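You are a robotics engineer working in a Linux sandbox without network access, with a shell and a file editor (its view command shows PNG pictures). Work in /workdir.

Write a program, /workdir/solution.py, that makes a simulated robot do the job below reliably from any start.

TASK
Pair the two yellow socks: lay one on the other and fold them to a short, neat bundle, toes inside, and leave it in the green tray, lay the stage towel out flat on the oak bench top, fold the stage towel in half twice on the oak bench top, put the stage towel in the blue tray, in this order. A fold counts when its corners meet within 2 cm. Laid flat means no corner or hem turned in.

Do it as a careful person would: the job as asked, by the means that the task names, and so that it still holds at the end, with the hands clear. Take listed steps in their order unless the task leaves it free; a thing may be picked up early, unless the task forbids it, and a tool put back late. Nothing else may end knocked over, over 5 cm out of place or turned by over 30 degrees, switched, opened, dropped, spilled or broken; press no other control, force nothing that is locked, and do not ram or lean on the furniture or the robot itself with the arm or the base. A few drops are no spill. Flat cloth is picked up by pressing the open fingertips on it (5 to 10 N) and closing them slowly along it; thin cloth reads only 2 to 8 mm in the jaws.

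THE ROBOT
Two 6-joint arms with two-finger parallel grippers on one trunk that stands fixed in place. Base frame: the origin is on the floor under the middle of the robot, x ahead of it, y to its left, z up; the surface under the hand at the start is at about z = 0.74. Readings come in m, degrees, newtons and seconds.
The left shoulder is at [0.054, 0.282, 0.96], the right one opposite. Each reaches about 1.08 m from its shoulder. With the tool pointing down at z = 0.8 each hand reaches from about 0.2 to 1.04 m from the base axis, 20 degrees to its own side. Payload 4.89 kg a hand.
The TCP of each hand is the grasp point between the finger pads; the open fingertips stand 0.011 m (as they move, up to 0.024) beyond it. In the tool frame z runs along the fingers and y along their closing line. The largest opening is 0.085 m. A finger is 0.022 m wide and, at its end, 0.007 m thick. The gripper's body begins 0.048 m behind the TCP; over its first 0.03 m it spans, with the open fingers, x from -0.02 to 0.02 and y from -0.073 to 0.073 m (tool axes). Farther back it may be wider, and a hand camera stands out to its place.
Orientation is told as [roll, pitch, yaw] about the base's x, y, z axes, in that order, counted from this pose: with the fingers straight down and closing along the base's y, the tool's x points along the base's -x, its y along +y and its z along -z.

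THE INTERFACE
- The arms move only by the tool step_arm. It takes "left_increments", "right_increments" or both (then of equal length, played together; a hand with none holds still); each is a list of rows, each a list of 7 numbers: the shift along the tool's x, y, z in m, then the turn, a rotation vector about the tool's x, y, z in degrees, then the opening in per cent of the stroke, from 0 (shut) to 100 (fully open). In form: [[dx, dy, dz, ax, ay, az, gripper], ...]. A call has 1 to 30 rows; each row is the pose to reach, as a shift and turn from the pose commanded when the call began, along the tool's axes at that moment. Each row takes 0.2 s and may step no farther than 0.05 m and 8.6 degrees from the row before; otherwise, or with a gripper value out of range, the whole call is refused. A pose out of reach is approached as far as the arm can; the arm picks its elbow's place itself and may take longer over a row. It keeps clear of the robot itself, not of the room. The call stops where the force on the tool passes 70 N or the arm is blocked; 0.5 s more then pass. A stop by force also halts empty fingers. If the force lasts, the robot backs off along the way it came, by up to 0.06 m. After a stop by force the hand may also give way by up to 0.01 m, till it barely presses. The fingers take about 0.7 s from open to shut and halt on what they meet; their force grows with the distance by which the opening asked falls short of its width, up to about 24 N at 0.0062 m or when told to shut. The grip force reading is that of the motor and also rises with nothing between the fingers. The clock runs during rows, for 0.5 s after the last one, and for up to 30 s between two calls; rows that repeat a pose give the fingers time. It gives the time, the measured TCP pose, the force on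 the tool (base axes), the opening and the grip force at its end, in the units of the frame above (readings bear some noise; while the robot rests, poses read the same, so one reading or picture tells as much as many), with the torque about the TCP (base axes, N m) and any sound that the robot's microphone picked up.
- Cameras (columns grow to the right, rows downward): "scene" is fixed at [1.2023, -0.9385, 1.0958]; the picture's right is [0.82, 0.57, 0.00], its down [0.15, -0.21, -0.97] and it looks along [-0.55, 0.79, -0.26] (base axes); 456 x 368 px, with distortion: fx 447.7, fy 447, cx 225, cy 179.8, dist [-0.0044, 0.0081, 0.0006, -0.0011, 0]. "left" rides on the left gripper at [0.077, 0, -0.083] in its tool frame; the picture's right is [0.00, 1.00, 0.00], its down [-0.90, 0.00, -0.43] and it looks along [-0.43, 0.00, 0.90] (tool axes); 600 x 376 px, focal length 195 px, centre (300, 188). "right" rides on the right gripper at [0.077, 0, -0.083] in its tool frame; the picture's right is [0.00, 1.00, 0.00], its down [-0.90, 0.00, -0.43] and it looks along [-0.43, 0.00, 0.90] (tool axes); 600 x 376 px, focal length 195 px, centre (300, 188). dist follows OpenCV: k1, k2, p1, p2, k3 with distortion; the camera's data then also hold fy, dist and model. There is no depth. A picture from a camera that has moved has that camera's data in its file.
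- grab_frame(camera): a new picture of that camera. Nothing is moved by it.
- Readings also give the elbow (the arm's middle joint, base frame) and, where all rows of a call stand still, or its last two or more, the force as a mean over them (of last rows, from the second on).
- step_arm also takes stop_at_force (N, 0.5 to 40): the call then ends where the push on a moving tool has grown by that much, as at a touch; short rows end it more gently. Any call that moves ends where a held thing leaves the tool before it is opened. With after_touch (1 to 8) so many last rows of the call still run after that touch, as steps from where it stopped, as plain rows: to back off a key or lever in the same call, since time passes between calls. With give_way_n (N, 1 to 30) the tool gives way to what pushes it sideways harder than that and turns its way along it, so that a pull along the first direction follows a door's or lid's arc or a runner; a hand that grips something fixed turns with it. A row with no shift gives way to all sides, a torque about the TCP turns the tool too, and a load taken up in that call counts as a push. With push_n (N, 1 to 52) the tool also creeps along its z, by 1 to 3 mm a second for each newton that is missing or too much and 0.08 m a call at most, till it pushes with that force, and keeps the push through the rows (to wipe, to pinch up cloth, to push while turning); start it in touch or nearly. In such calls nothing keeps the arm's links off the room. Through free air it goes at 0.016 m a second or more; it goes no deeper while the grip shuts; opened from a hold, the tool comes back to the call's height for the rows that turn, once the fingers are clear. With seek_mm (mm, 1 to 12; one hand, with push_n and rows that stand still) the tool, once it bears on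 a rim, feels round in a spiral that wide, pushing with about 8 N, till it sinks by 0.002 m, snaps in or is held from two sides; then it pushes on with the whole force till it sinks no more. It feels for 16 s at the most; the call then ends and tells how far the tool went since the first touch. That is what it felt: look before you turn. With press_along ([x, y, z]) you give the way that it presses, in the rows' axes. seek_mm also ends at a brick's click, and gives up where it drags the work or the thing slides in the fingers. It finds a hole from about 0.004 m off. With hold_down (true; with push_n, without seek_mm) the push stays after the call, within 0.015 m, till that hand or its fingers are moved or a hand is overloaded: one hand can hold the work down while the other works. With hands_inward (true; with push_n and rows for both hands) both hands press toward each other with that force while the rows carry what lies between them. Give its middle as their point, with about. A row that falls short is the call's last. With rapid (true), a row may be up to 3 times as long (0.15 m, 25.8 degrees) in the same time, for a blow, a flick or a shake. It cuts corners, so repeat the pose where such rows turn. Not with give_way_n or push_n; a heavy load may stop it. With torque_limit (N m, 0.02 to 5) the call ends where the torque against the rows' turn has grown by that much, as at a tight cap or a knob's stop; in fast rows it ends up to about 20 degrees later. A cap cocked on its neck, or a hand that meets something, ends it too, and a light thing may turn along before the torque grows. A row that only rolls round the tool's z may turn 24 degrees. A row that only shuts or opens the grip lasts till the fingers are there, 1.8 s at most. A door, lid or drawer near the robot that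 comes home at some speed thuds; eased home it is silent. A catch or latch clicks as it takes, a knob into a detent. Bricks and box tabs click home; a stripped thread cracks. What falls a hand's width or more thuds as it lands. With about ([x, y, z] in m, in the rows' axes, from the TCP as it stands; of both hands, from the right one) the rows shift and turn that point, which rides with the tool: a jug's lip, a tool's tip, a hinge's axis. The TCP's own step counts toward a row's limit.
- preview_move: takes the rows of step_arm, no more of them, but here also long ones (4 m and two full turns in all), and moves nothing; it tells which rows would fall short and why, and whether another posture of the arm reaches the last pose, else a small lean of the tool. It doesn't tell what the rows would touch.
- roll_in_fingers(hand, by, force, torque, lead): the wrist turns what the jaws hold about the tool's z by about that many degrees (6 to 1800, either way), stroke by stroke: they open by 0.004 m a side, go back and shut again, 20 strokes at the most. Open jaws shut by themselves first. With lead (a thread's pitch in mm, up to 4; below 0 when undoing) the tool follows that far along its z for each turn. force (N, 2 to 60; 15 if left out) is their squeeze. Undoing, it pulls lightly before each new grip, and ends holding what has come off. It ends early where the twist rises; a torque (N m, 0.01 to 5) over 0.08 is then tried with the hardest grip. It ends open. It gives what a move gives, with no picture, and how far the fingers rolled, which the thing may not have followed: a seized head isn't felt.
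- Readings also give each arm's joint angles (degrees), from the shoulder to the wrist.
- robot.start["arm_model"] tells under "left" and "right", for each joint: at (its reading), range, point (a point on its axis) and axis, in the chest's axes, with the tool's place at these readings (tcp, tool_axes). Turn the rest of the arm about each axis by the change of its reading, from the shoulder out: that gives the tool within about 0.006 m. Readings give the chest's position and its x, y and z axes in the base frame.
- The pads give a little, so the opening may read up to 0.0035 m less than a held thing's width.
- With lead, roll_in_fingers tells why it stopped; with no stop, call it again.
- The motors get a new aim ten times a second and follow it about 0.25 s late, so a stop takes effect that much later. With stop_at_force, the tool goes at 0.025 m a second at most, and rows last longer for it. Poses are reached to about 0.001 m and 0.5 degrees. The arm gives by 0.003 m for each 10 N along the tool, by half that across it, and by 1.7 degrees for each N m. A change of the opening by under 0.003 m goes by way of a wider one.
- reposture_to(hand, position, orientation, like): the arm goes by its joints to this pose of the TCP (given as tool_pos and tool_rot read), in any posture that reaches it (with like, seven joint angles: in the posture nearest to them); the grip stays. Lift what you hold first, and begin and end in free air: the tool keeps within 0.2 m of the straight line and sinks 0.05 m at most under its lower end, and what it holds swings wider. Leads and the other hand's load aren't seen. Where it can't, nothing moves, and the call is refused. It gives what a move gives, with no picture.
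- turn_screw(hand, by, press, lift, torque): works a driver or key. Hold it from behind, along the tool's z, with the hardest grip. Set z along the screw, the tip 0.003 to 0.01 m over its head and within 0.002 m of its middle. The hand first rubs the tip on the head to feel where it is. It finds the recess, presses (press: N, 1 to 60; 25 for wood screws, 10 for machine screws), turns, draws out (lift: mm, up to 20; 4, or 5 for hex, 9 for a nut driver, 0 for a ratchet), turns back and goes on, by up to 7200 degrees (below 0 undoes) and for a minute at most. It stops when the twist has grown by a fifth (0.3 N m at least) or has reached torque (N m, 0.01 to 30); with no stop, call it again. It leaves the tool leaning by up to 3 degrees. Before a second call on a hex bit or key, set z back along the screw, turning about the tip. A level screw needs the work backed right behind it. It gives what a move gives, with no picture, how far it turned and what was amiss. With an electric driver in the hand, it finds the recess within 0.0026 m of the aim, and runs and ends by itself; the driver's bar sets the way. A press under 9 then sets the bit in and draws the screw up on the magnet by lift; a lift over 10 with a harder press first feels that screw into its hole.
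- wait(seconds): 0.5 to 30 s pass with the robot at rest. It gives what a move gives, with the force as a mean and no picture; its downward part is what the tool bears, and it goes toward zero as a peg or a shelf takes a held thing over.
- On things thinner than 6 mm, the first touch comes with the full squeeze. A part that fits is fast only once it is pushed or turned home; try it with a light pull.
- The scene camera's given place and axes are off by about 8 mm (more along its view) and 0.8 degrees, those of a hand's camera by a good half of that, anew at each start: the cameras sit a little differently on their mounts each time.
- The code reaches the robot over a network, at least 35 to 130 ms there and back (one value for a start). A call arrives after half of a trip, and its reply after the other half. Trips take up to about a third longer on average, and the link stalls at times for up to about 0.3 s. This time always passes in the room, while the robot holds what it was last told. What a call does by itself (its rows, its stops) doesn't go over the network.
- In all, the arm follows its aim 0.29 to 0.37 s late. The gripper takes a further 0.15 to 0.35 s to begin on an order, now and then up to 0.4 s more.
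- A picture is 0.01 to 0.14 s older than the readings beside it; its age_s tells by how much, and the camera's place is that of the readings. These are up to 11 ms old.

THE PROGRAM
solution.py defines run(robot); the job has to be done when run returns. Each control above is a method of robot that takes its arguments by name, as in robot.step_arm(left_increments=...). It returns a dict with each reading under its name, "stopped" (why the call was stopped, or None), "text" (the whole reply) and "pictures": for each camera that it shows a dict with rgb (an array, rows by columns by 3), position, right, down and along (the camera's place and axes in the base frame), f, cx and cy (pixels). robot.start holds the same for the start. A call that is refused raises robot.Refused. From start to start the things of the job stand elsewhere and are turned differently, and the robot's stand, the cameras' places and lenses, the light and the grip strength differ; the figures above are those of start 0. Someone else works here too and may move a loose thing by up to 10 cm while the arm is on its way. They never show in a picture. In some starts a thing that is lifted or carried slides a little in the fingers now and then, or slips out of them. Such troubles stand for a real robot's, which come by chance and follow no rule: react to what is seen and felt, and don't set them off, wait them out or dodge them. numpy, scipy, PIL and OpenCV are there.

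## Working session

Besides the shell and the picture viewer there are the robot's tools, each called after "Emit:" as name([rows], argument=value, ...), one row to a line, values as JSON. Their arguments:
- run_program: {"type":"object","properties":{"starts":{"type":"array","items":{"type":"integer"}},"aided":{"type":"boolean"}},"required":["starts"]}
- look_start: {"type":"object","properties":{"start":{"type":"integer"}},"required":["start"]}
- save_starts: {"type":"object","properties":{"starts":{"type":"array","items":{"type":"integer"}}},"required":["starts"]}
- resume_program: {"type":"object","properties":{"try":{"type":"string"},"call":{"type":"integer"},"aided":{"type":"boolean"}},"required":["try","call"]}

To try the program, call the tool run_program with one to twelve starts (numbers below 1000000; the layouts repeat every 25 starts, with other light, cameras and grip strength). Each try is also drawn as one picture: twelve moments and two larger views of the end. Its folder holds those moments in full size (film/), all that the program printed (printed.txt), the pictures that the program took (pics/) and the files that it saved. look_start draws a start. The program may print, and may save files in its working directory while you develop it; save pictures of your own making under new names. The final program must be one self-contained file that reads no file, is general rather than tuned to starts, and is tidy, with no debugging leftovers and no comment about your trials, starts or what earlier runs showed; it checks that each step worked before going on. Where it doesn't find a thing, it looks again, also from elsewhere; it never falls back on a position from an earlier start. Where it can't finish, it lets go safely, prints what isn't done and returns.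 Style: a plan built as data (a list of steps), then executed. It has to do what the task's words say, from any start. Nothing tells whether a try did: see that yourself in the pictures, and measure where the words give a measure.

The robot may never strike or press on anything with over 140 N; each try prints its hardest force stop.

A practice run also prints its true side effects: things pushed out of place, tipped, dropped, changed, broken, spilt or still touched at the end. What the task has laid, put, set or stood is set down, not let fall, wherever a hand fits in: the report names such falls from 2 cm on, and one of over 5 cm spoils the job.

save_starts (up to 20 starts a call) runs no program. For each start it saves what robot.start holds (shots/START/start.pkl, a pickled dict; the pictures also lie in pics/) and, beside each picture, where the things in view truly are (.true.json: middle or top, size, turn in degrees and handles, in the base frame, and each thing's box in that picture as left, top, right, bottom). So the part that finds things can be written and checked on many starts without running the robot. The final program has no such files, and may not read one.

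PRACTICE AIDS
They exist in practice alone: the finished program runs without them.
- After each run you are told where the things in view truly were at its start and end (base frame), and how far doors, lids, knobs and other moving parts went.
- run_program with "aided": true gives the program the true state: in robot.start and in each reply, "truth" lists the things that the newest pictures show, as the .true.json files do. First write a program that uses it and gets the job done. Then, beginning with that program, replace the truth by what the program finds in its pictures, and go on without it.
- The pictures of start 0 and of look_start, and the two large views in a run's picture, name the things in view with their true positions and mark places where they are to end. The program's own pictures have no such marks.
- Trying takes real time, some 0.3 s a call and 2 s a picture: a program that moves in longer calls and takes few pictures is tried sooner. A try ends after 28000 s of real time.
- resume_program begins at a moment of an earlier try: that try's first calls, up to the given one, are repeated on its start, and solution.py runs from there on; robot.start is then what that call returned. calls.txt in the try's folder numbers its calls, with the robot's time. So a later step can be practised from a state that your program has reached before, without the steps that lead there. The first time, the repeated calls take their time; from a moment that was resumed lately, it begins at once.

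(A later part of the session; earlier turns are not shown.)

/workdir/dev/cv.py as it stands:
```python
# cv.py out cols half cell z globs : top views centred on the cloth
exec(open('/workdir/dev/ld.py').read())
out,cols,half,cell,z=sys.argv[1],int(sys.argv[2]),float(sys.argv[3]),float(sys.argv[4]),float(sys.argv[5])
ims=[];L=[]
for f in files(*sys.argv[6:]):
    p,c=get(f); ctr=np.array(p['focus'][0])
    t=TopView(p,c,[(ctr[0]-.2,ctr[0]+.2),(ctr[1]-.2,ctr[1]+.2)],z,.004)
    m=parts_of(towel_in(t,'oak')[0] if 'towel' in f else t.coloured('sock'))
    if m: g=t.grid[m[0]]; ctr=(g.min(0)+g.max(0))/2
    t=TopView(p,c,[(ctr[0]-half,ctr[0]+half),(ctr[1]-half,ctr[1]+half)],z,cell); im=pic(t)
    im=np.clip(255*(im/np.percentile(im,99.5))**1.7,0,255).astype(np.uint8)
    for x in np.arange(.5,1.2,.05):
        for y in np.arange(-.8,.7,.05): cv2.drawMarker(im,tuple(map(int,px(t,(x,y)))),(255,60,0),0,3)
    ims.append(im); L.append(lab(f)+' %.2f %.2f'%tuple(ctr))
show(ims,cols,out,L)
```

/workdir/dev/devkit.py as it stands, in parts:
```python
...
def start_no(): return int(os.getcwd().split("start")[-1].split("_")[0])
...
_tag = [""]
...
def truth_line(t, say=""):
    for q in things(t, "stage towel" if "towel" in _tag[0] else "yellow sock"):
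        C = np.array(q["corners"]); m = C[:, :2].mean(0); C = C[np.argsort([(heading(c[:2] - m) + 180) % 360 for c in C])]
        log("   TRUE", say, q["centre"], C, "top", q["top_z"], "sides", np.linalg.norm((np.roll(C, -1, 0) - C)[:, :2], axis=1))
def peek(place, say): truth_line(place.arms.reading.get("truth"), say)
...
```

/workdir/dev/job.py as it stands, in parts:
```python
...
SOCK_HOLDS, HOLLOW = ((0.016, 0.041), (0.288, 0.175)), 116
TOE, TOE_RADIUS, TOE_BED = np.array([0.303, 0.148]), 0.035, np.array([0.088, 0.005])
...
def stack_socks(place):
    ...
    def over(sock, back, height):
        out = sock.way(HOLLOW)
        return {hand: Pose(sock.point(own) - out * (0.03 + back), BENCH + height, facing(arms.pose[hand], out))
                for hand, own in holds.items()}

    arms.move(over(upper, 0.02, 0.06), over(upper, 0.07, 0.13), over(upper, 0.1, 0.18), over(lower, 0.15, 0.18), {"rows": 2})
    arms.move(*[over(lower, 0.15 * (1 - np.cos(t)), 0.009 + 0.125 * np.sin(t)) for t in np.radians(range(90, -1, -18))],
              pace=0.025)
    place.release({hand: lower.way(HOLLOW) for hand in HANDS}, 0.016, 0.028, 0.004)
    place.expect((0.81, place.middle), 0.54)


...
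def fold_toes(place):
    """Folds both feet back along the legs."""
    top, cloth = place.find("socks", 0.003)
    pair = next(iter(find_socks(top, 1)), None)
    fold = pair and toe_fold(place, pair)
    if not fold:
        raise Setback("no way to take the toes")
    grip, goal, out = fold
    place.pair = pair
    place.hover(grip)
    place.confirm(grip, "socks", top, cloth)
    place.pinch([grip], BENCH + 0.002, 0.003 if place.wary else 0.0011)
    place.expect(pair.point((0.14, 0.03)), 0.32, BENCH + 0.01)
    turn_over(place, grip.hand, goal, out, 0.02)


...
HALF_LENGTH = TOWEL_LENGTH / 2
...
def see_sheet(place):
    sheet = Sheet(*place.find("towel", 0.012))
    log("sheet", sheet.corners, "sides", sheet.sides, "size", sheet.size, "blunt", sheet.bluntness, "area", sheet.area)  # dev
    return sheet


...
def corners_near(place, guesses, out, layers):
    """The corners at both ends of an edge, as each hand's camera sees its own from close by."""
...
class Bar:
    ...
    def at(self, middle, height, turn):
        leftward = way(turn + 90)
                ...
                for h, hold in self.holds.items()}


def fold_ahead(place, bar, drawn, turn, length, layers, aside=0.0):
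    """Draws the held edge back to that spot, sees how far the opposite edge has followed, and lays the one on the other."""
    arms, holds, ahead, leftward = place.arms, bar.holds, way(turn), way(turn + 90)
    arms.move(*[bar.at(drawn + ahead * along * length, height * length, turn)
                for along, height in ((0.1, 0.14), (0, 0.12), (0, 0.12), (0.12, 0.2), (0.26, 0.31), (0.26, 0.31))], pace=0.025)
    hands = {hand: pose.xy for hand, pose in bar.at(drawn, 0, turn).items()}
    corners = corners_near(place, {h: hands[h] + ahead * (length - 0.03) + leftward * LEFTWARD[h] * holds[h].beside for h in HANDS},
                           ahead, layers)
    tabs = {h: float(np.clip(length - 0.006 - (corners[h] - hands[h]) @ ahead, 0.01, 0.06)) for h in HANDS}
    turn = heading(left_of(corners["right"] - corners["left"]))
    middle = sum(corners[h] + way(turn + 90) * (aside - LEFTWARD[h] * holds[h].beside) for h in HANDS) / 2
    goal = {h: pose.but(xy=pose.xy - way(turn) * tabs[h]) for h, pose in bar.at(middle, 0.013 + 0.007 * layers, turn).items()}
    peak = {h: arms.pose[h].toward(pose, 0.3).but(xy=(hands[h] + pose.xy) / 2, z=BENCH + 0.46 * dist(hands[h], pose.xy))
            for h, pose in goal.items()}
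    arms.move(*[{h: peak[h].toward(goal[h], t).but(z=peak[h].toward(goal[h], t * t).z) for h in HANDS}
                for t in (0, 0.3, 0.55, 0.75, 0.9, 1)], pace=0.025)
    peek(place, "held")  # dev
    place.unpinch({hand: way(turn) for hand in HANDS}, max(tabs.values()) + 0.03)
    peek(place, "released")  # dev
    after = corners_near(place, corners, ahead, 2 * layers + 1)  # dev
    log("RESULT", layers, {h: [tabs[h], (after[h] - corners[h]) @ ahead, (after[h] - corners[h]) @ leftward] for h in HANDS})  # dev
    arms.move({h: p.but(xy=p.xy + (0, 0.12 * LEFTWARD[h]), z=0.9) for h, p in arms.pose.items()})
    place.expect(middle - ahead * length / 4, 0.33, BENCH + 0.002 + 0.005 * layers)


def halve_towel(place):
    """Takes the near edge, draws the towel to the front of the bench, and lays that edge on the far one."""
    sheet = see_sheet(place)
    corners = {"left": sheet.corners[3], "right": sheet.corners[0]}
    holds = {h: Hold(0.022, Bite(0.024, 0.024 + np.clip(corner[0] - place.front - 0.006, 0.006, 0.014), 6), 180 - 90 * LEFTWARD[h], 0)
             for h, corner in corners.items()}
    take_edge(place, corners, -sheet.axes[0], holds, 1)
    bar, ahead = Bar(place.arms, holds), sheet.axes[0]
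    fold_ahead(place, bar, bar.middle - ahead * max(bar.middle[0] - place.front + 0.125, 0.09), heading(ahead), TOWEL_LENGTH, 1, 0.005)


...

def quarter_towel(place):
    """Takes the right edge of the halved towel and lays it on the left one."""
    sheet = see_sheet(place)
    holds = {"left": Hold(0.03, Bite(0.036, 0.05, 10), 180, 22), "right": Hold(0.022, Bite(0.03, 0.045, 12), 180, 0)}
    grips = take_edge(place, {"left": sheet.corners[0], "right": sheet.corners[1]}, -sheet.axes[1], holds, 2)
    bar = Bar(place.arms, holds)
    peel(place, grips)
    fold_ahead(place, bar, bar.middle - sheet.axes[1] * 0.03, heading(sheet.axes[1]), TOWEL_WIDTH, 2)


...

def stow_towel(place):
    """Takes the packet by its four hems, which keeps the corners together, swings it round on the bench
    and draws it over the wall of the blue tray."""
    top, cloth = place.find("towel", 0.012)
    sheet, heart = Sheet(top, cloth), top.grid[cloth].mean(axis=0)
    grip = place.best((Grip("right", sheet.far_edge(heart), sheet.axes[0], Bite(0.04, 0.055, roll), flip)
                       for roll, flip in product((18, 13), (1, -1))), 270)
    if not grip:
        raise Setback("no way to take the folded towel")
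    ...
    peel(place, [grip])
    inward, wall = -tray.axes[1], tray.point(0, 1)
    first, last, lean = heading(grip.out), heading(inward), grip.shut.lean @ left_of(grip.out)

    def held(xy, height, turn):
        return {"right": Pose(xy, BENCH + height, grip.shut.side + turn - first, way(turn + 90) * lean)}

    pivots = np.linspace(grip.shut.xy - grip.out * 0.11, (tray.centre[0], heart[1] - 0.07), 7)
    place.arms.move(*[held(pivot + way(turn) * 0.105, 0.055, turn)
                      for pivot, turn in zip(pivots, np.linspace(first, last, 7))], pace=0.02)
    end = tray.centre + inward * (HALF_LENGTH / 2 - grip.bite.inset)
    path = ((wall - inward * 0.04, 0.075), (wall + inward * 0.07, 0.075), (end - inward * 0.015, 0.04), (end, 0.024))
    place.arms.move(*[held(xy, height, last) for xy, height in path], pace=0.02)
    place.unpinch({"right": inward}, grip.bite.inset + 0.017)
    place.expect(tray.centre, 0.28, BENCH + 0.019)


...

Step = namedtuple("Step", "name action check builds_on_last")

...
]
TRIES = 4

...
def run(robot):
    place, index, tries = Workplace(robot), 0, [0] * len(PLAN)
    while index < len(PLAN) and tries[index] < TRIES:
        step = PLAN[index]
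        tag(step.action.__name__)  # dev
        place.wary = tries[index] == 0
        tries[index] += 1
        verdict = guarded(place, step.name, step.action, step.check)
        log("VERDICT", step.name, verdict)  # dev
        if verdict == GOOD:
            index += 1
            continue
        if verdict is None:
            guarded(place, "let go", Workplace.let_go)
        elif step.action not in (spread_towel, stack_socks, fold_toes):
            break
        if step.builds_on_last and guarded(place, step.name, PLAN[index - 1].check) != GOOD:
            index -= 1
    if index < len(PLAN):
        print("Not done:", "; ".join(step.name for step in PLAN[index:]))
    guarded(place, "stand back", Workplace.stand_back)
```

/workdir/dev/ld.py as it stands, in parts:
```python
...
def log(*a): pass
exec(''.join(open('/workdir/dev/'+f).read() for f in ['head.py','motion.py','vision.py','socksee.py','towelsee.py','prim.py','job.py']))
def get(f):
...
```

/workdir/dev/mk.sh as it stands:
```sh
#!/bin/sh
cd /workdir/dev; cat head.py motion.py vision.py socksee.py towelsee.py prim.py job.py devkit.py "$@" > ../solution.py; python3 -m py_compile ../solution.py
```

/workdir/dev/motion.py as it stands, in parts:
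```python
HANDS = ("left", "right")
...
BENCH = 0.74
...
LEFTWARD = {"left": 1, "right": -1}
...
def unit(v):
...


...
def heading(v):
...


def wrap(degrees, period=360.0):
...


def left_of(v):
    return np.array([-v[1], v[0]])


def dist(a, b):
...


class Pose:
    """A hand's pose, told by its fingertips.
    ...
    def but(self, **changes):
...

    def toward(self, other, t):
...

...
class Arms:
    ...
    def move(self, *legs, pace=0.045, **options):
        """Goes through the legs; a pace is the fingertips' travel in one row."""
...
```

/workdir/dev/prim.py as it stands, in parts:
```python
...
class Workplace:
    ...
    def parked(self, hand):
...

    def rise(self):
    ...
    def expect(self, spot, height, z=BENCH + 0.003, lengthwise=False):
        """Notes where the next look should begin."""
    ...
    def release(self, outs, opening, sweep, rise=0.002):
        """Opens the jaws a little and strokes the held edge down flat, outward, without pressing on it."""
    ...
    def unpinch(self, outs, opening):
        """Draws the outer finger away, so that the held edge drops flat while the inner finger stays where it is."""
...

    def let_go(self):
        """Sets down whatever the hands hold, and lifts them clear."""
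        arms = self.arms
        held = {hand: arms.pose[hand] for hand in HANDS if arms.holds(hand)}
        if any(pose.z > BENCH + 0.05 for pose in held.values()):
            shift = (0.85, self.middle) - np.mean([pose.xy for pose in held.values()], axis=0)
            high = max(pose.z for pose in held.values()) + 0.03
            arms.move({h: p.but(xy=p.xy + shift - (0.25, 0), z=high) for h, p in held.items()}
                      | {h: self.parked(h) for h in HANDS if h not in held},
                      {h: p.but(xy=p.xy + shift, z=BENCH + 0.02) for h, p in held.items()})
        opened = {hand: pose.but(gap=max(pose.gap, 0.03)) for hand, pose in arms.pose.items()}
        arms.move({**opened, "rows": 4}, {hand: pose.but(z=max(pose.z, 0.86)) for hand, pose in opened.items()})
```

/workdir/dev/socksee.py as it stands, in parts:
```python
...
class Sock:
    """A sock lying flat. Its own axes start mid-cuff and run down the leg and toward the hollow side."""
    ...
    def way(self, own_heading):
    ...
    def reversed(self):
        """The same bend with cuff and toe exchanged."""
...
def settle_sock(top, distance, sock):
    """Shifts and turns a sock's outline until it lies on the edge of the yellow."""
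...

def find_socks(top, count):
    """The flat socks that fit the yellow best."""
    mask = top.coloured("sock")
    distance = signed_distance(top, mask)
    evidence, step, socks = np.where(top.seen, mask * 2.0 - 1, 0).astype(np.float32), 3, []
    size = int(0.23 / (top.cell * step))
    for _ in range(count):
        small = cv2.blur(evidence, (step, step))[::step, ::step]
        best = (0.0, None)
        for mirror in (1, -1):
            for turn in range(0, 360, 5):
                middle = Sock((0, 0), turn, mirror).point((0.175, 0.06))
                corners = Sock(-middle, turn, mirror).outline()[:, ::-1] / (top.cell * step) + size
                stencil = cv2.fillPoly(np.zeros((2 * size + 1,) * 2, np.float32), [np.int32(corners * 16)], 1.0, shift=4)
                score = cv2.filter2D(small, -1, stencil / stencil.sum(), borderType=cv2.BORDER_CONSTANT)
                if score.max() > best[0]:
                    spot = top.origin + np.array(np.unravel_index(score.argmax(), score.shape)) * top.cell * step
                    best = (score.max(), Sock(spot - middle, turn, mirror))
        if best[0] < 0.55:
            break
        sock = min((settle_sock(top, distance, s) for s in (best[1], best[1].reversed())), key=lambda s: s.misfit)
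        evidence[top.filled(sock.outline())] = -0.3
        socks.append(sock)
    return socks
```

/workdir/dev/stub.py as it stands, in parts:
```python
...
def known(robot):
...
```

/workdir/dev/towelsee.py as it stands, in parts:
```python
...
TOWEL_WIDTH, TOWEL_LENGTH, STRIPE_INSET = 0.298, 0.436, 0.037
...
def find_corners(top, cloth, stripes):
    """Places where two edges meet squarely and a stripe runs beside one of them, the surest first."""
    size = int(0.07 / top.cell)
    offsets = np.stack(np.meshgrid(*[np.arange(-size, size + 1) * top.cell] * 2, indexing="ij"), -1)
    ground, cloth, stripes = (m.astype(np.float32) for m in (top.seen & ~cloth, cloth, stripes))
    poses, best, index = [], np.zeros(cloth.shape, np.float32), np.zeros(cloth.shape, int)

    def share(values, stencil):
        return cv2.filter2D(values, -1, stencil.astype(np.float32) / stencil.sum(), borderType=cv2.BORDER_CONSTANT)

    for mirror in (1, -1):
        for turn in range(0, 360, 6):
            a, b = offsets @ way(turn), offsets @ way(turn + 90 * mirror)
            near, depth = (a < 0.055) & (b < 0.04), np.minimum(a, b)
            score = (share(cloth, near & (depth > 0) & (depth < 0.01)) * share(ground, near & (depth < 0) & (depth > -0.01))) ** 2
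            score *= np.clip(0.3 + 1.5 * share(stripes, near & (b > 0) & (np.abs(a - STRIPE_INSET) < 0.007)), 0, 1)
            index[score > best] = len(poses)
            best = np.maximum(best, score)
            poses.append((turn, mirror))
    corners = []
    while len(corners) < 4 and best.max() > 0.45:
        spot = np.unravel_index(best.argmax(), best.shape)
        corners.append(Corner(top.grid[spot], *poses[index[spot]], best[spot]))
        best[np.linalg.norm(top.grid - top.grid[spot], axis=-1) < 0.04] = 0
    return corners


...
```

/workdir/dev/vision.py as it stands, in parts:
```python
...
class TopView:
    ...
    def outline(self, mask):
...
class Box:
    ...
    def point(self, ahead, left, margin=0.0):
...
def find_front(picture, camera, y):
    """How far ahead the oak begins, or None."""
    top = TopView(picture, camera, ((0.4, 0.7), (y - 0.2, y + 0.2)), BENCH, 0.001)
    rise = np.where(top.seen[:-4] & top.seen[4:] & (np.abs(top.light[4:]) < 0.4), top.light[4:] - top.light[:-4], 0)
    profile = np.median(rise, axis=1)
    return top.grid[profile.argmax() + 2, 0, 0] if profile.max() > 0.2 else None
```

View /workdir/view/a.png

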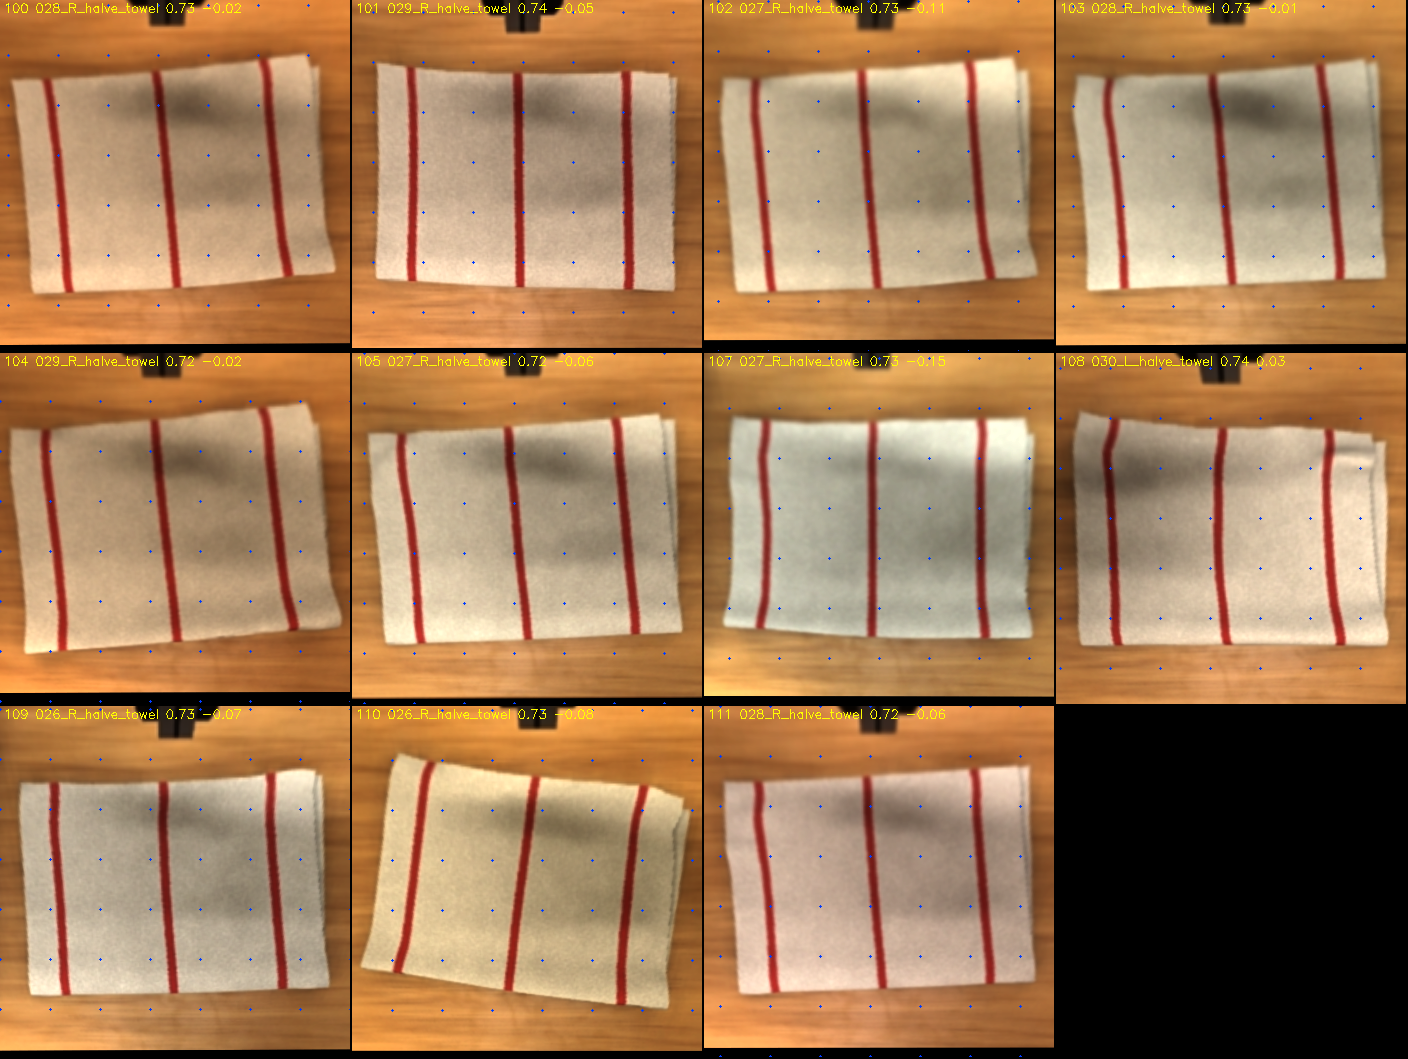

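```bash
cd /workdir/dev; cp job.py old/job_024b.py; cp prim.py old/prim_024b.py; python3 - <<'E'
import re
j=open('job.py').read(); p=open('prim.py').read(); s=open('socksee.py').read(); t=open('towelsee.py').read(); v=open('vision.py').read()
def rep(src,a,b):
    assert src.count(a)==1,(a,src.count(a)); return src.replace(a,b)

# socks: keep the handedness of the lower sock
s=rep(s,'''def find_socks(top, count):
    """The flat socks that fit the yellow best."""''','''def find_socks(top, count, mirror=None):
    """The flat socks that fit the yellow best; mirror is the way they bend, if that is known."""''')
s=rep(s,'''        for mirror in (1, -1):
            for turn in range(0, 360, 5):
                middle = Sock((0, 0), turn, mirror).point((0.175, 0.06))
                corners = Sock(-middle, turn, mirror).outline()[:, ::-1] / (top.cell * step) + size
                stencil = cv2.fillPoly(np.zeros((2 * size + 1,) * 2, np.float32), [np.int32(corners * 16)], 1.0, shift=4)
                score = cv2.filter2D(small, -1, stencil / stencil.sum(), borderType=cv2.BORDER_CONSTANT)
                if score.max() > best[0]:
                    spot = top.origin + np.array(np.unravel_index(score.argmax(), score.shape)) * top.cell * step
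                    best = (score.max(), Sock(spot - middle, turn, mirror))
''','''        for bend, turn in product((1, -1), range(0, 360, 5)):
            middle = Sock((0, 0), turn, bend).point((0.175, 0.06))
            corners = Sock(-middle, turn, bend).outline()[:, ::-1] / (top.cell * step) + size
            stencil = cv2.fillPoly(np.zeros((2 * size + 1,) * 2, np.float32), [np.int32(corners * 16)], 1.0, shift=4)
            score = cv2.filter2D(small, -1, stencil / stencil.sum(), borderType=cv2.BORDER_CONSTANT)
            if score.max() > best[0]:
                spot = top.origin + np.array(np.unravel_index(score.argmax(), score.shape)) * top.cell * step
                best = (score.max(), Sock(spot - middle, turn, bend))
''')
s=rep(s,'''        sock = min((settle_sock(top, distance, s) for s in (best[1], best[1].reversed())), key=lambda s: s.misfit)
''','''        sock = min((settle_sock(top, distance, s) for s in (best[1], best[1].reversed()) if mirror in (None, s.mirror)),
                   key=lambda s: s.misfit)
''')
j=rep(j,'''    pair = next(iter(find_socks(top, 1)), None)''','''    pair = next(iter(find_socks(top, 1, place.pair.mirror)), None)''')
j=rep(j,'''    place.release({hand: lower.way(HOLLOW) for hand in HANDS}, 0.016, 0.028, 0.004)
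''','''    log("lower", lower.origin, lower.point(TOE), lower.way(HOLLOW)); peek(place, "held")  # dev
    if start_no() % 2: place.unpinch({hand: lower.way(HOLLOW) for hand in HANDS}, 0.05)  # dev
    else:  # dev
     place.release({hand: lower.way(HOLLOW) for hand in HANDS}, 0.016, 0.028, 0.004)
    place.pair = lower
''')

# front edge
v=rep(v,"return top.grid[profile.argmax() + 2, 0, 0] if","return top.grid[profile.argmax() + 4, 0, 0] + 0.002 if")

# folding
a=j.index("def fold_ahead("); b=j.index("def halve_towel(")
j=j[:a]+'''def fold_ahead(place, bar, drawn, turn, length, layers, aside=0.0):
    """Draws the held edge back to that spot, sees how far the opposite edge has followed, and lays the one on the other.

    That distance tells how long the tabs are that stick out of the fingers. A second, steeper look refines it.
    """
    arms, holds, ahead, leftward = place.arms, bar.holds, way(turn), way(turn + 90)
    arms.move(*[bar.at(drawn + ahead * along * length, height * length, turn)
                for along, height in ((0.1, 0.14), (0, 0.12), (0, 0.12), (0.12, 0.2), (0.26, 0.31), (0.26, 0.31))], pace=0.025)
    hands = {hand: pose.xy for hand, pose in bar.at(drawn, 0, turn).items()}
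    corners = {h: hands[h] + ahead * (length - 0.03) + leftward * LEFTWARD[h] * holds[h].beside for h in HANDS}
    for stretch in ((0, 0.3, 0.55, 0.55, 0.55), (0.75, 0.9, 1)):
        corners = corners_near(place, corners, ahead, layers)
        tabs = {h: float(np.clip(length - 0.006 - (corners[h] - hands[h]) @ ahead, 0.014, 0.06)) for h in HANDS}
        log("tabs", tabs)  # dev
        turn = heading(left_of(corners["right"] - corners["left"]))
        middle = sum(corners[h] + way(turn + 90) * (aside - LEFTWARD[h] * holds[h].beside) for h in HANDS) / 2
        goal = {h: pose.but(xy=pose.xy - way(turn) * (tabs[h] + 0.004 * (layers - 1)))
                for h, pose in bar.at(middle, 0.013 + 0.007 * layers, turn).items()}
        peak = {h: pose.but(xy=(hands[h] + pose.xy) / 2, z=BENCH + 0.46 * dist(hands[h], pose.xy)) for h, pose in goal.items()}
        arms.move(*[{h: peak[h].toward(goal[h], t).but(z=peak[h].toward(goal[h], t * t).z) for h in HANDS} for t in stretch],
                  pace=0.025)
    peek(place, "held")  # dev
    place.unpinch({hand: way(turn) for hand in HANDS}, max(tabs.values()) + 0.03)
    peek(place, "released")  # dev
    after = corners_near(place, corners, ahead, 2 * layers + 1)  # dev
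    log("RESULT", layers, {h: [tabs[h], (after[h] - corners[h]) @ ahead, (after[h] - corners[h]) @ leftward] for h in HANDS})  # dev
    arms.move({h: p.but(xy=p.xy + (0, 0.12 * LEFTWARD[h]), z=0.9) for h, p in arms.pose.items()})
    place.expect(middle - ahead * length / 4, 0.33, BENCH + 0.002 + 0.005 * layers)


'''+j[b:]
j=rep(j,"heading(ahead), TOWEL_LENGTH, 1, 0.005)","heading(ahead), TOWEL_LENGTH, 1, 0.002)")
j=rep(j,'''def quarter_towel(place):''','''def press_first_fold(place):
    corners = see_sheet(place).corners
    place.press(corners[3], corners[0], 2)


def quarter_towel(place):''')
j=rep(j,'''def stow_towel(place):''','''def press_second_fold(place):
    corners = see_sheet(place).corners
    place.press(corners[0], corners[1], 4)


def stow_towel(place):''')
p=rep(p,'''    def let_go(self):''','''    def press(self, start, end, layers):
        """Dabs along a crease, which has the cloth on its left, so that it keeps its fold."""
        along, legs = unit(end - start), []
        for spot in np.linspace(start + along * 0.014, end - along * 0.014, round(dist(start, end) / 0.027)):
            above = Pose(spot + left_of(along) * 0.007, BENCH + 0.045, 225 + wrap(heading(along) - 225, 180))
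            legs += [{"right": above}, {"right": above.but(z=BENCH + 0.001 + 0.0015 * layers), "pace": 0.015},
                     {"rows": 2}, {"right": above, "pace": 0.03}]
        self.arms.move(*self.rise(), {"left": self.parked("left"), "right": legs[0]["right"].but(z=0.86)}, *legs)
        self.expect(self.focus[0], 0.33, BENCH + 0.003 * layers)

    def let_go(self):''')
j=rep(j,'''    def held(xy, height, turn):
        return {"right": Pose(xy, BENCH + height, grip.shut.side + turn - first, way(turn + 90) * lean)}
''','''    def held(xy, height, turn, back):
        return {"right": Pose(xy, BENCH + height, grip.shut.side + turn - first, way(turn + 90) * lean - way(turn) * back)}
''')
j=rep(j,"0.105, 0.055, turn)\n","0.105, 0.055, turn, 15)\n")
j=rep(j,'''    end = tray.centre + inward * (HALF_LENGTH / 2 - grip.bite.inset)
    path = ((wall - inward * 0.04, 0.075), (wall + inward * 0.07, 0.075), (end - inward * 0.015, 0.04), (end, 0.024))
    place.arms.move(*[held(xy, height, last) for xy, height in path], pace=0.02)
''','''    end = tray.half[1] + HALF_LENGTH / 2 - grip.bite.inset
    path = ((-0.04, 0.075, 30), (0.03, 0.1, 30), (0.09, 0.135, 30), (0.14, 0.135, 30), (end - 0.03, 0.075, 25), (end, 0.024, 10))
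    place.arms.move(*[held(wall + inward * depth, height, last, back) for depth, height, back in path], pace=0.02)
''')
a=j.index("Step = namedtuple"); b=j.index("TRIES = 4")
j=j[:a]+'''# A step whose check fails is done again only if it is repeatable. One that builds on the last step checks that
# one again before it is retried.
Step = namedtuple("Step", "name action check repeatable builds_on_last", defaults=(False, False))

PLAN = [
    Step("find the trays and the basket", find_boxes, boxes_known, repeatable=True),
    Step("lay one sock on the other", stack_socks, socks_stacked, repeatable=True),
    Step("fold the toes in", fold_toes, toes_folded, repeatable=True),
    Step("fold the socks to a bundle", fold_heels, socks_bundled),
    Step("put the bundle in the green tray", stow_bundle, bundle_stowed),
    Step("bring the basket within reach", draw_basket, boxes_known),
    Step("lay the towel out flat", spread_towel, towel_flat, repeatable=True),
    Step("fold the towel in half", halve_towel, towel_halved, builds_on_last=True),
    Step("press the first fold", press_first_fold, towel_halved),
    Step("fold the towel in half again", quarter_towel, towel_quartered),
    Step("press the second fold", press_second_fold, towel_quartered),
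    Step("put the towel in the blue tray", stow_towel, towel_stowed),
]
'''+j[b:]
j=rep(j,"elif step.action not in (spread_towel, stack_socks, fold_toes):","elif not step.repeatable:")
open('job.py','w').write(j);open('prim.py','w').write(p);open('socksee.py','w').write(s);open('vision.py','w').write(v)
d=open('devkit.py').read()
d=d.replace('"stage towel" if "towel" in _tag[0] else','"stage towel" if "towel" in _tag[0] or "press" in _tag[0] else')
open('devkit.py','w').write(d)
c=open('cv.py').read(); c=c.replace("if 'towel' in f else","if 'towel' in f or 'press' in f else"); open('cv.py','w').write(c)
E
./mk.sh; python3 -c "
exec(open('ld.py').read())
for a in (0,5,-5,-90,-85,-95): print(a,225 + wrap(a - 225, 180))"
```

```text
0 180.0
5 185.0
-5 175.0
-90 270.0
-85 275.0
-95 265.0
```

Emit:
run_program(starts=[112,113,114,115,116,117,118,119,120,121,122,123], aided=true)

```text
start 112: the program ran to its end; ended at 301 s after 148 calls; force stops 0; side effects: none; picture: runs/030_start112/film.png
truly, at the start (base frame, m): green tray inside top [0.935, -0.39, 0.744], turned -93.0 degrees; yellow sock middle [0.729, -0.053, 0.742]; yellow sock middle [0.891, -0.062, 0.743]; stage towel middle [0.809, 0.352, 0.768]; oak bench top top [0.949, -0.2, 0.74], turned -90.0 degrees; blue tray inside top [0.693, -0.428, 0.744], turned -90.0 degrees; grey basket middle [0.839, 0.321, 0.775], turned -90.0 degrees
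truly, at the end (base frame, m): green tray inside top [0.94, -0.404, 0.744], turned -90.0 degrees; yellow sock middle [0.946, -0.389, 0.76]; yellow sock middle [0.94, -0.39, 0.76]; stage towel middle [0.688, -0.426, 0.756]; oak bench top top [0.949, -0.2, 0.74], turned -90.0 degrees; blue tray inside top [0.693, -0.428, 0.744], turned -90.0 degrees; blue tray middle [0.693, -0.428, 0.757], turned -90.0 degrees; grey basket middle [0.84, 0.32, 0.775], turned -89.0 degrees

start 113: the program ran to its end; ended at 353 s after 166 calls; force stops 0; side effects: none; picture: runs/030_start113/film.png
truly, at the start (base frame, m): green tray inside top [0.93, -0.31, 0.744], turned -83.0 degrees; yellow sock middle [0.89, 0.051, 0.742]; yellow sock middle [0.73, 0.018, 0.743]; stage towel middle [0.809, 0.453, 0.768]; oak bench top top [0.949, -0.1, 0.74], turned -90.0 degrees; blue tray inside top [0.7, -0.358, 0.744], turned -90.0 degrees; grey basket middle [0.855, 0.46, 0.775], turned -90.0 degrees
truly, at the end (base frame, m): green tray inside top [0.93, -0.31, 0.744], turned -83.0 degrees; yellow sock middle [0.932, -0.304, 0.76]; yellow sock middle [0.941, -0.305, 0.76]; stage towel middle [0.697, -0.353, 0.756]; oak bench top top [0.949, -0.1, 0.74], turned -90.0 degrees; blue tray inside top [0.7, -0.358, 0.744], turned -90.0 degrees; blue tray middle [0.7, -0.358, 0.757], turned -90.0 degrees; grey basket middle [0.83, 0.431, 0.775], turned -90.0 degrees
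lay the towel out flat: the pinch missed
put the towel in the blue tray: no way to take the folded towel

start 114: the program ran to its end; ended at 58 s after 29 calls; force stops 0; side effects: none; picture: runs/030_start114/film.png
truly, at the start (base frame, m): green tray inside top [0.93, -0.43, 0.744], turned -90.0 degrees; yellow sock middle [0.68, -0.059, 0.742]; yellow sock middle [0.939, -0.054, 0.743]; stage towel middle [0.808, 0.352, 0.767]; oak bench top top [0.949, -0.2, 0.74], turned -90.0 degrees; blue tray inside top [0.709, -0.482, 0.744], turned -91.0 degrees
truly, at the end (base frame, m): green tray inside top [0.93, -0.43, 0.744], turned -90.0 degrees; yellow sock middle [0.818, -0.081, 0.744]; yellow sock middle [0.939, -0.054, 0.742]; stage towel middle [0.808, 0.352, 0.767]; oak bench top top [0.949, -0.2, 0.74], turned -90.0 degrees; blue tray inside top [0.709, -0.482, 0.744], turned -91.0 degrees; blue tray middle [0.709, -0.482, 0.757], turned -91.0 degrees; grey basket middle [0.839, 0.334, 0.775], turned -95.0 degrees
lay one sock on the other: out of reach
lay one sock on the other: no room to take the sock
lay one sock on the other: no room to take the sock
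lay one sock on the other: no room to take the sock
Not done: lay one sock on the other; fold the toes in; fold the socks to a bundle; put the bundle in the green tray; bring the basket within reach; lay the towel out flat; fold the towel in half; press the first fold; fold the towel in half again; press the second fold; put the towel in the blue tray

start 115: the program ran to its end; ended at 277 s after 138 calls; force stops 0; side effects: none; picture: runs/030_start115/film.png
truly, at the start (base frame, m): green tray inside top [0.938, -0.519, 0.744], turned -98.0 degrees; yellow sock middle [0.729, -0.159, 0.742]; yellow sock middle [0.94, -0.173, 0.743]; stage towel middle [0.808, 0.252, 0.767]; oak bench top top [0.949, -0.3, 0.74], turned -90.0 degrees; blue tray inside top [0.701, -0.606, 0.744], turned -87.0 degrees; grey basket middle [0.829, 0.239, 0.775], turned -97.0 degrees
truly, at the end (base frame, m): green tray inside top [0.938, -0.519, 0.744], turned -98.0 degrees; yellow sock middle [0.926, -0.522, 0.76]; yellow sock middle [0.922, -0.522, 0.76]; stage towel middle [0.698, -0.613, 0.756]; oak bench top top [0.949, -0.3, 0.74], turned -90.0 degrees; blue tray inside top [0.701, -0.606, 0.744], turned -87.0 degrees; blue tray middle [0.701, -0.606, 0.757], turned -87.0 degrees; grey basket middle [0.826, 0.238, 0.775], turned -98.0 degrees

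start 116: the program ran to its end; ended at 313 s after 147 calls; force stops 0; side effects: none; picture: runs/030_start116/film.png
truly, at the start (base frame, m): green tray inside top [0.93, -0.512, 0.744], turned -92.0 degrees; yellow sock middle [0.68, -0.193, 0.742]; yellow sock middle [0.891, -0.151, 0.743]; stage towel middle [0.809, 0.252, 0.768]; oak bench top top [0.949, -0.3, 0.74], turned -90.0 degrees; blue tray inside top [0.696, -0.563, 0.744], turned -85.0 degrees
truly, at the end (base frame, m): green tray inside top [0.93, -0.512, 0.744], turned -92.0 degrees; yellow sock middle [0.927, -0.517, 0.76]; yellow sock middle [0.93, -0.518, 0.759]; stage towel middle [0.689, -0.563, 0.756]; oak bench top top [0.949, -0.3, 0.74], turned -90.0 degrees; blue tray inside top [0.696, -0.563, 0.744], turned -85.0 degrees; blue tray middle [0.696, -0.563, 0.757], turned -85.0 degrees; grey basket middle [0.818, 0.257, 0.775], turned -89.0 degrees

start 117: the program ran to its end; ended at 54 s after 29 calls; force stops 0; side effects: none; picture: runs/030_start117/film.png
truly, at the start (base frame, m): green tray inside top [0.945, -0.351, 0.744], turned -98.0 degrees; yellow sock middle [0.73, -0.098, 0.742]; yellow sock middle [0.939, -0.063, 0.743]; stage towel middle [0.809, 0.353, 0.768]; oak bench top top [0.95, -0.2, 0.74], turned -90.0 degrees; blue tray inside top [0.709, -0.495, 0.744], turned -88.0 degrees; grey basket middle [0.813, 0.326, 0.775], turned -86.0 degrees
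truly, at the end (base frame, m): green tray inside top [0.945, -0.351, 0.744], turned -98.0 degrees; yellow sock middle [0.814, -0.032, 0.745]; yellow sock middle [0.939, -0.063, 0.743]; stage towel middle [0.809, 0.353, 0.768]; oak bench top top [0.95, -0.2, 0.74], turned -90.0 degrees; blue tray inside top [0.709, -0.495, 0.744], turned -88.0 degrees; blue tray middle [0.709, -0.495, 0.757], turned -88.0 degrees; grey basket middle [0.813, 0.326, 0.775], turned -86.0 degrees
lay one sock on the other: out of reach
lay one sock on the other: the socks do not lie flat
lay one sock on the other: the socks do not lie flat
lay one sock on the other: no room to take the sock
Not done: lay one sock on the other; fold the toes in; fold the socks to a bundle; put the bundle in the green tray; bring the basket within reach; lay the towel out flat; fold the towel in half; press the first fold; fold the towel in half again; press the second fold; put the towel in the blue tray

start 118: the program ran to its end; ended at 302 s after 147 calls; force stops 0; side effects: none; picture: runs/030_start118/film.png
truly, at the start (base frame, m): green tray inside top [0.935, -0.43, 0.744], turned -93.0 degrees; yellow sock middle [0.89, -0.065, 0.742]; yellow sock middle [0.73, -0.059, 0.743]; stage towel middle [0.808, 0.352, 0.767]; oak bench top top [0.949, -0.2, 0.74], turned -90.0 degrees; blue tray inside top [0.705, -0.476, 0.744], turned -88.0 degrees; grey basket middle [0.834, 0.341, 0.775], turned -94.0 degrees; blue tray middle [0.705, -0.476, 0.757], turned -88.0 degrees
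truly, at the end (base frame, m): green tray inside top [0.935, -0.43, 0.744], turned -93.0 degrees; yellow sock middle [0.94, -0.436, 0.759]; yellow sock middle [0.939, -0.435, 0.76]; stage towel middle [0.708, -0.487, 0.755]; oak bench top top [0.949, -0.2, 0.74], turned -90.0 degrees; blue tray inside top [0.705, -0.476, 0.744], turned -88.0 degrees; blue tray middle [0.705, -0.476, 0.757], turned -88.0 degrees; grey basket middle [0.834, 0.341, 0.775], turned -94.0 degrees

start 119: the program ran to its end; ended at 105 s after 53 calls; force stops 0; side effects: none; picture: runs/030_start119/film.png
truly, at the start (base frame, m): green tray inside top [0.943, -0.372, 0.744], turned -94.0 degrees; yellow sock middle [0.939, 0.017, 0.742]; yellow sock middle [0.68, -0.041, 0.743]; stage towel middle [0.809, 0.403, 0.768]; oak bench top top [0.949, -0.15, 0.74], turned -90.0 degrees; blue tray inside top [0.691, -0.416, 0.744], turned -90.0 degrees
truly, at the end (base frame, m): green tray inside top [0.943, -0.372, 0.744], turned -94.0 degrees; yellow sock middle [0.97, 0.009, 0.757]; yellow sock middle [0.955, 0.017, 0.756]; stage towel middle [0.809, 0.403, 0.768]; oak bench top top [0.949, -0.15, 0.74], turned -90.0 degrees; blue tray inside top [0.691, -0.416, 0.744], turned -90.0 degrees; blue tray middle [0.691, -0.416, 0.757], turned -90.0 degrees; grey basket middle [0.852, 0.404, 0.775], turned -90.0 degrees
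put the bundle in the green tray: no way to take the bundle
put the bundle in the green tray: no way to take the bundle
put the bundle in the green tray: no way to take the bundle
put the bundle in the green tray: no way to take the bundle
Not done: put the bundle in the green tray; bring the basket within reach; lay the towel out flat; fold the towel in half; press the first fold; fold the towel in half again; press the second fold; put the towel in the blue tray

start 120: the program ran to its end; ended at 302 s after 143 calls; force stops 0; side effects: none; picture: runs/030_start120/film.png
truly, at the start (base frame, m): green tray inside top [0.936, -0.431, 0.744], turned -91.0 degrees; yellow sock middle [0.891, -0.078, 0.742]; yellow sock middle [0.729, -0.05, 0.743]; stage towel middle [0.809, 0.352, 0.767]; oak bench top top [0.949, -0.2, 0.74], turned -90.0 degrees; blue tray inside top [0.704, -0.49, 0.744], turned -90.0 degrees; blue tray middle [0.704, -0.49, 0.757], turned -90.0 degrees
truly, at the end (base frame, m): green tray inside top [0.936, -0.431, 0.744], turned -91.0 degrees; yellow sock middle [0.932, -0.434, 0.759]; yellow sock middle [0.942, -0.436, 0.759]; stage towel middle [0.697, -0.5, 0.756]; oak bench top top [0.949, -0.2, 0.74], turned -90.0 degrees; blue tray inside top [0.704, -0.49, 0.744], turned -90.0 degrees; blue tray middle [0.704, -0.49, 0.757], turned -90.0 degrees; grey basket middle [0.847, 0.329, 0.775], turned -88.0 degrees

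start 121: the program ran to its end; ended at 279 s after 139 calls; force stops 0; side effects: none; picture: runs/030_start121/film.png
truly, at the start (base frame, m): green tray inside top [0.942, -0.393, 0.744], turned -87.0 degrees; yellow sock middle [0.73, -0.06, 0.742]; yellow sock middle [0.94, -0.051, 0.743]; stage towel middle [0.809, 0.353, 0.768]; oak bench top top [0.949, -0.2, 0.74], turned -90.0 degrees; blue tray inside top [0.699, -0.416, 0.744], turned -90.0 degrees; grey basket middle [0.818, 0.352, 0.775], turned -95.0 degrees
truly, at the end (base frame, m): green tray inside top [0.942, -0.393, 0.744], turned -87.0 degrees; yellow sock middle [0.921, -0.394, 0.76]; yellow sock middle [0.917, -0.395, 0.76]; stage towel middle [0.703, -0.433, 0.756]; oak bench top top [0.949, -0.2, 0.74], turned -90.0 degrees; blue tray inside top [0.699, -0.416, 0.744], turned -90.0 degrees; blue tray middle [0.699, -0.416, 0.757], turned -90.0 degrees; grey basket middle [0.816, 0.352, 0.775], turned -96.0 degrees

start 122: the program ran to its end; ended at 57 s after 29 calls; force stops 0; side effects: none; picture: runs/030_start122/film.png
truly, at the start (base frame, m): green tray inside top [0.93, -0.418, 0.744], turned -94.0 degrees; yellow sock middle [0.681, -0.082, 0.742]; yellow sock middle [0.939, -0.074, 0.743]; stage towel middle [0.81, 0.353, 0.767]; oak bench top top [0.949, -0.2, 0.74], turned -90.0 degrees; blue tray inside top [0.687, -0.449, 0.744], turned -88.0 degrees; grey basket middle [0.815, 0.356, 0.775], turned -90.0 degrees; blue tray middle [0.687, -0.449, 0.757], turned -88.0 degrees
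truly, at the end (base frame, m): green tray inside top [0.93, -0.418, 0.744], turned -94.0 degrees; yellow sock middle [0.816, -0.045, 0.744]; yellow sock middle [0.939, -0.074, 0.742]; stage towel middle [0.81, 0.353, 0.767]; oak bench top top [0.949, -0.2, 0.74], turned -90.0 degrees; blue tray inside top [0.687, -0.449, 0.744], turned -88.0 degrees; blue tray middle [0.687, -0.449, 0.757], turned -88.0 degrees; grey basket middle [0.815, 0.356, 0.775], turned -90.0 degrees
lay one sock on the other: out of reach
lay one sock on the other: no room to take the sock
lay one sock on the other: no room to take the sock
lay one sock on the other: no room to take the sock
Not done: lay one sock on the other; fold the toes in; fold the socks to a bundle; put the bundle in the green tray; bring the basket within reach; lay the towel out flat; fold the towel in half; press the first fold; fold the towel in half again; press the second fold; put the towel in the blue tray

start 123: the program ran to its end; ended at 290 s after 144 calls; force stops 0; side effects: none; picture: runs/030_start123/film.png
truly, at the start (base frame, m): green tray inside top [0.944, -0.47, 0.744], turned -84.0 degrees; yellow sock middle [0.891, -0.095, 0.742]; yellow sock middle [0.68, -0.134, 0.743]; stage towel middle [0.808, 0.302, 0.768]; oak bench top top [0.949, -0.25, 0.74], turned -90.0 degrees; blue tray inside top [0.698, -0.552, 0.744], turned -89.0 degrees; blue tray middle [0.698, -0.552, 0.757], turned -89.0 degrees; grey basket middle [0.827, 0.326, 0.775], turned -89.0 degrees
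truly, at the end (base frame, m): green tray inside top [0.944, -0.47, 0.744], turned -84.0 degrees; yellow sock middle [0.954, -0.471, 0.76]; yellow sock middle [0.951, -0.47, 0.76]; stage towel middle [0.697, -0.568, 0.756]; oak bench top top [0.949, -0.25, 0.74], turned -90.0 degrees; blue tray inside top [0.698, -0.552, 0.744], turned -89.0 degrees; blue tray middle [0.698, -0.552, 0.757], turned -89.0 degrees; grey basket middle [0.831, 0.325, 0.775], turned -89.0 degrees
```

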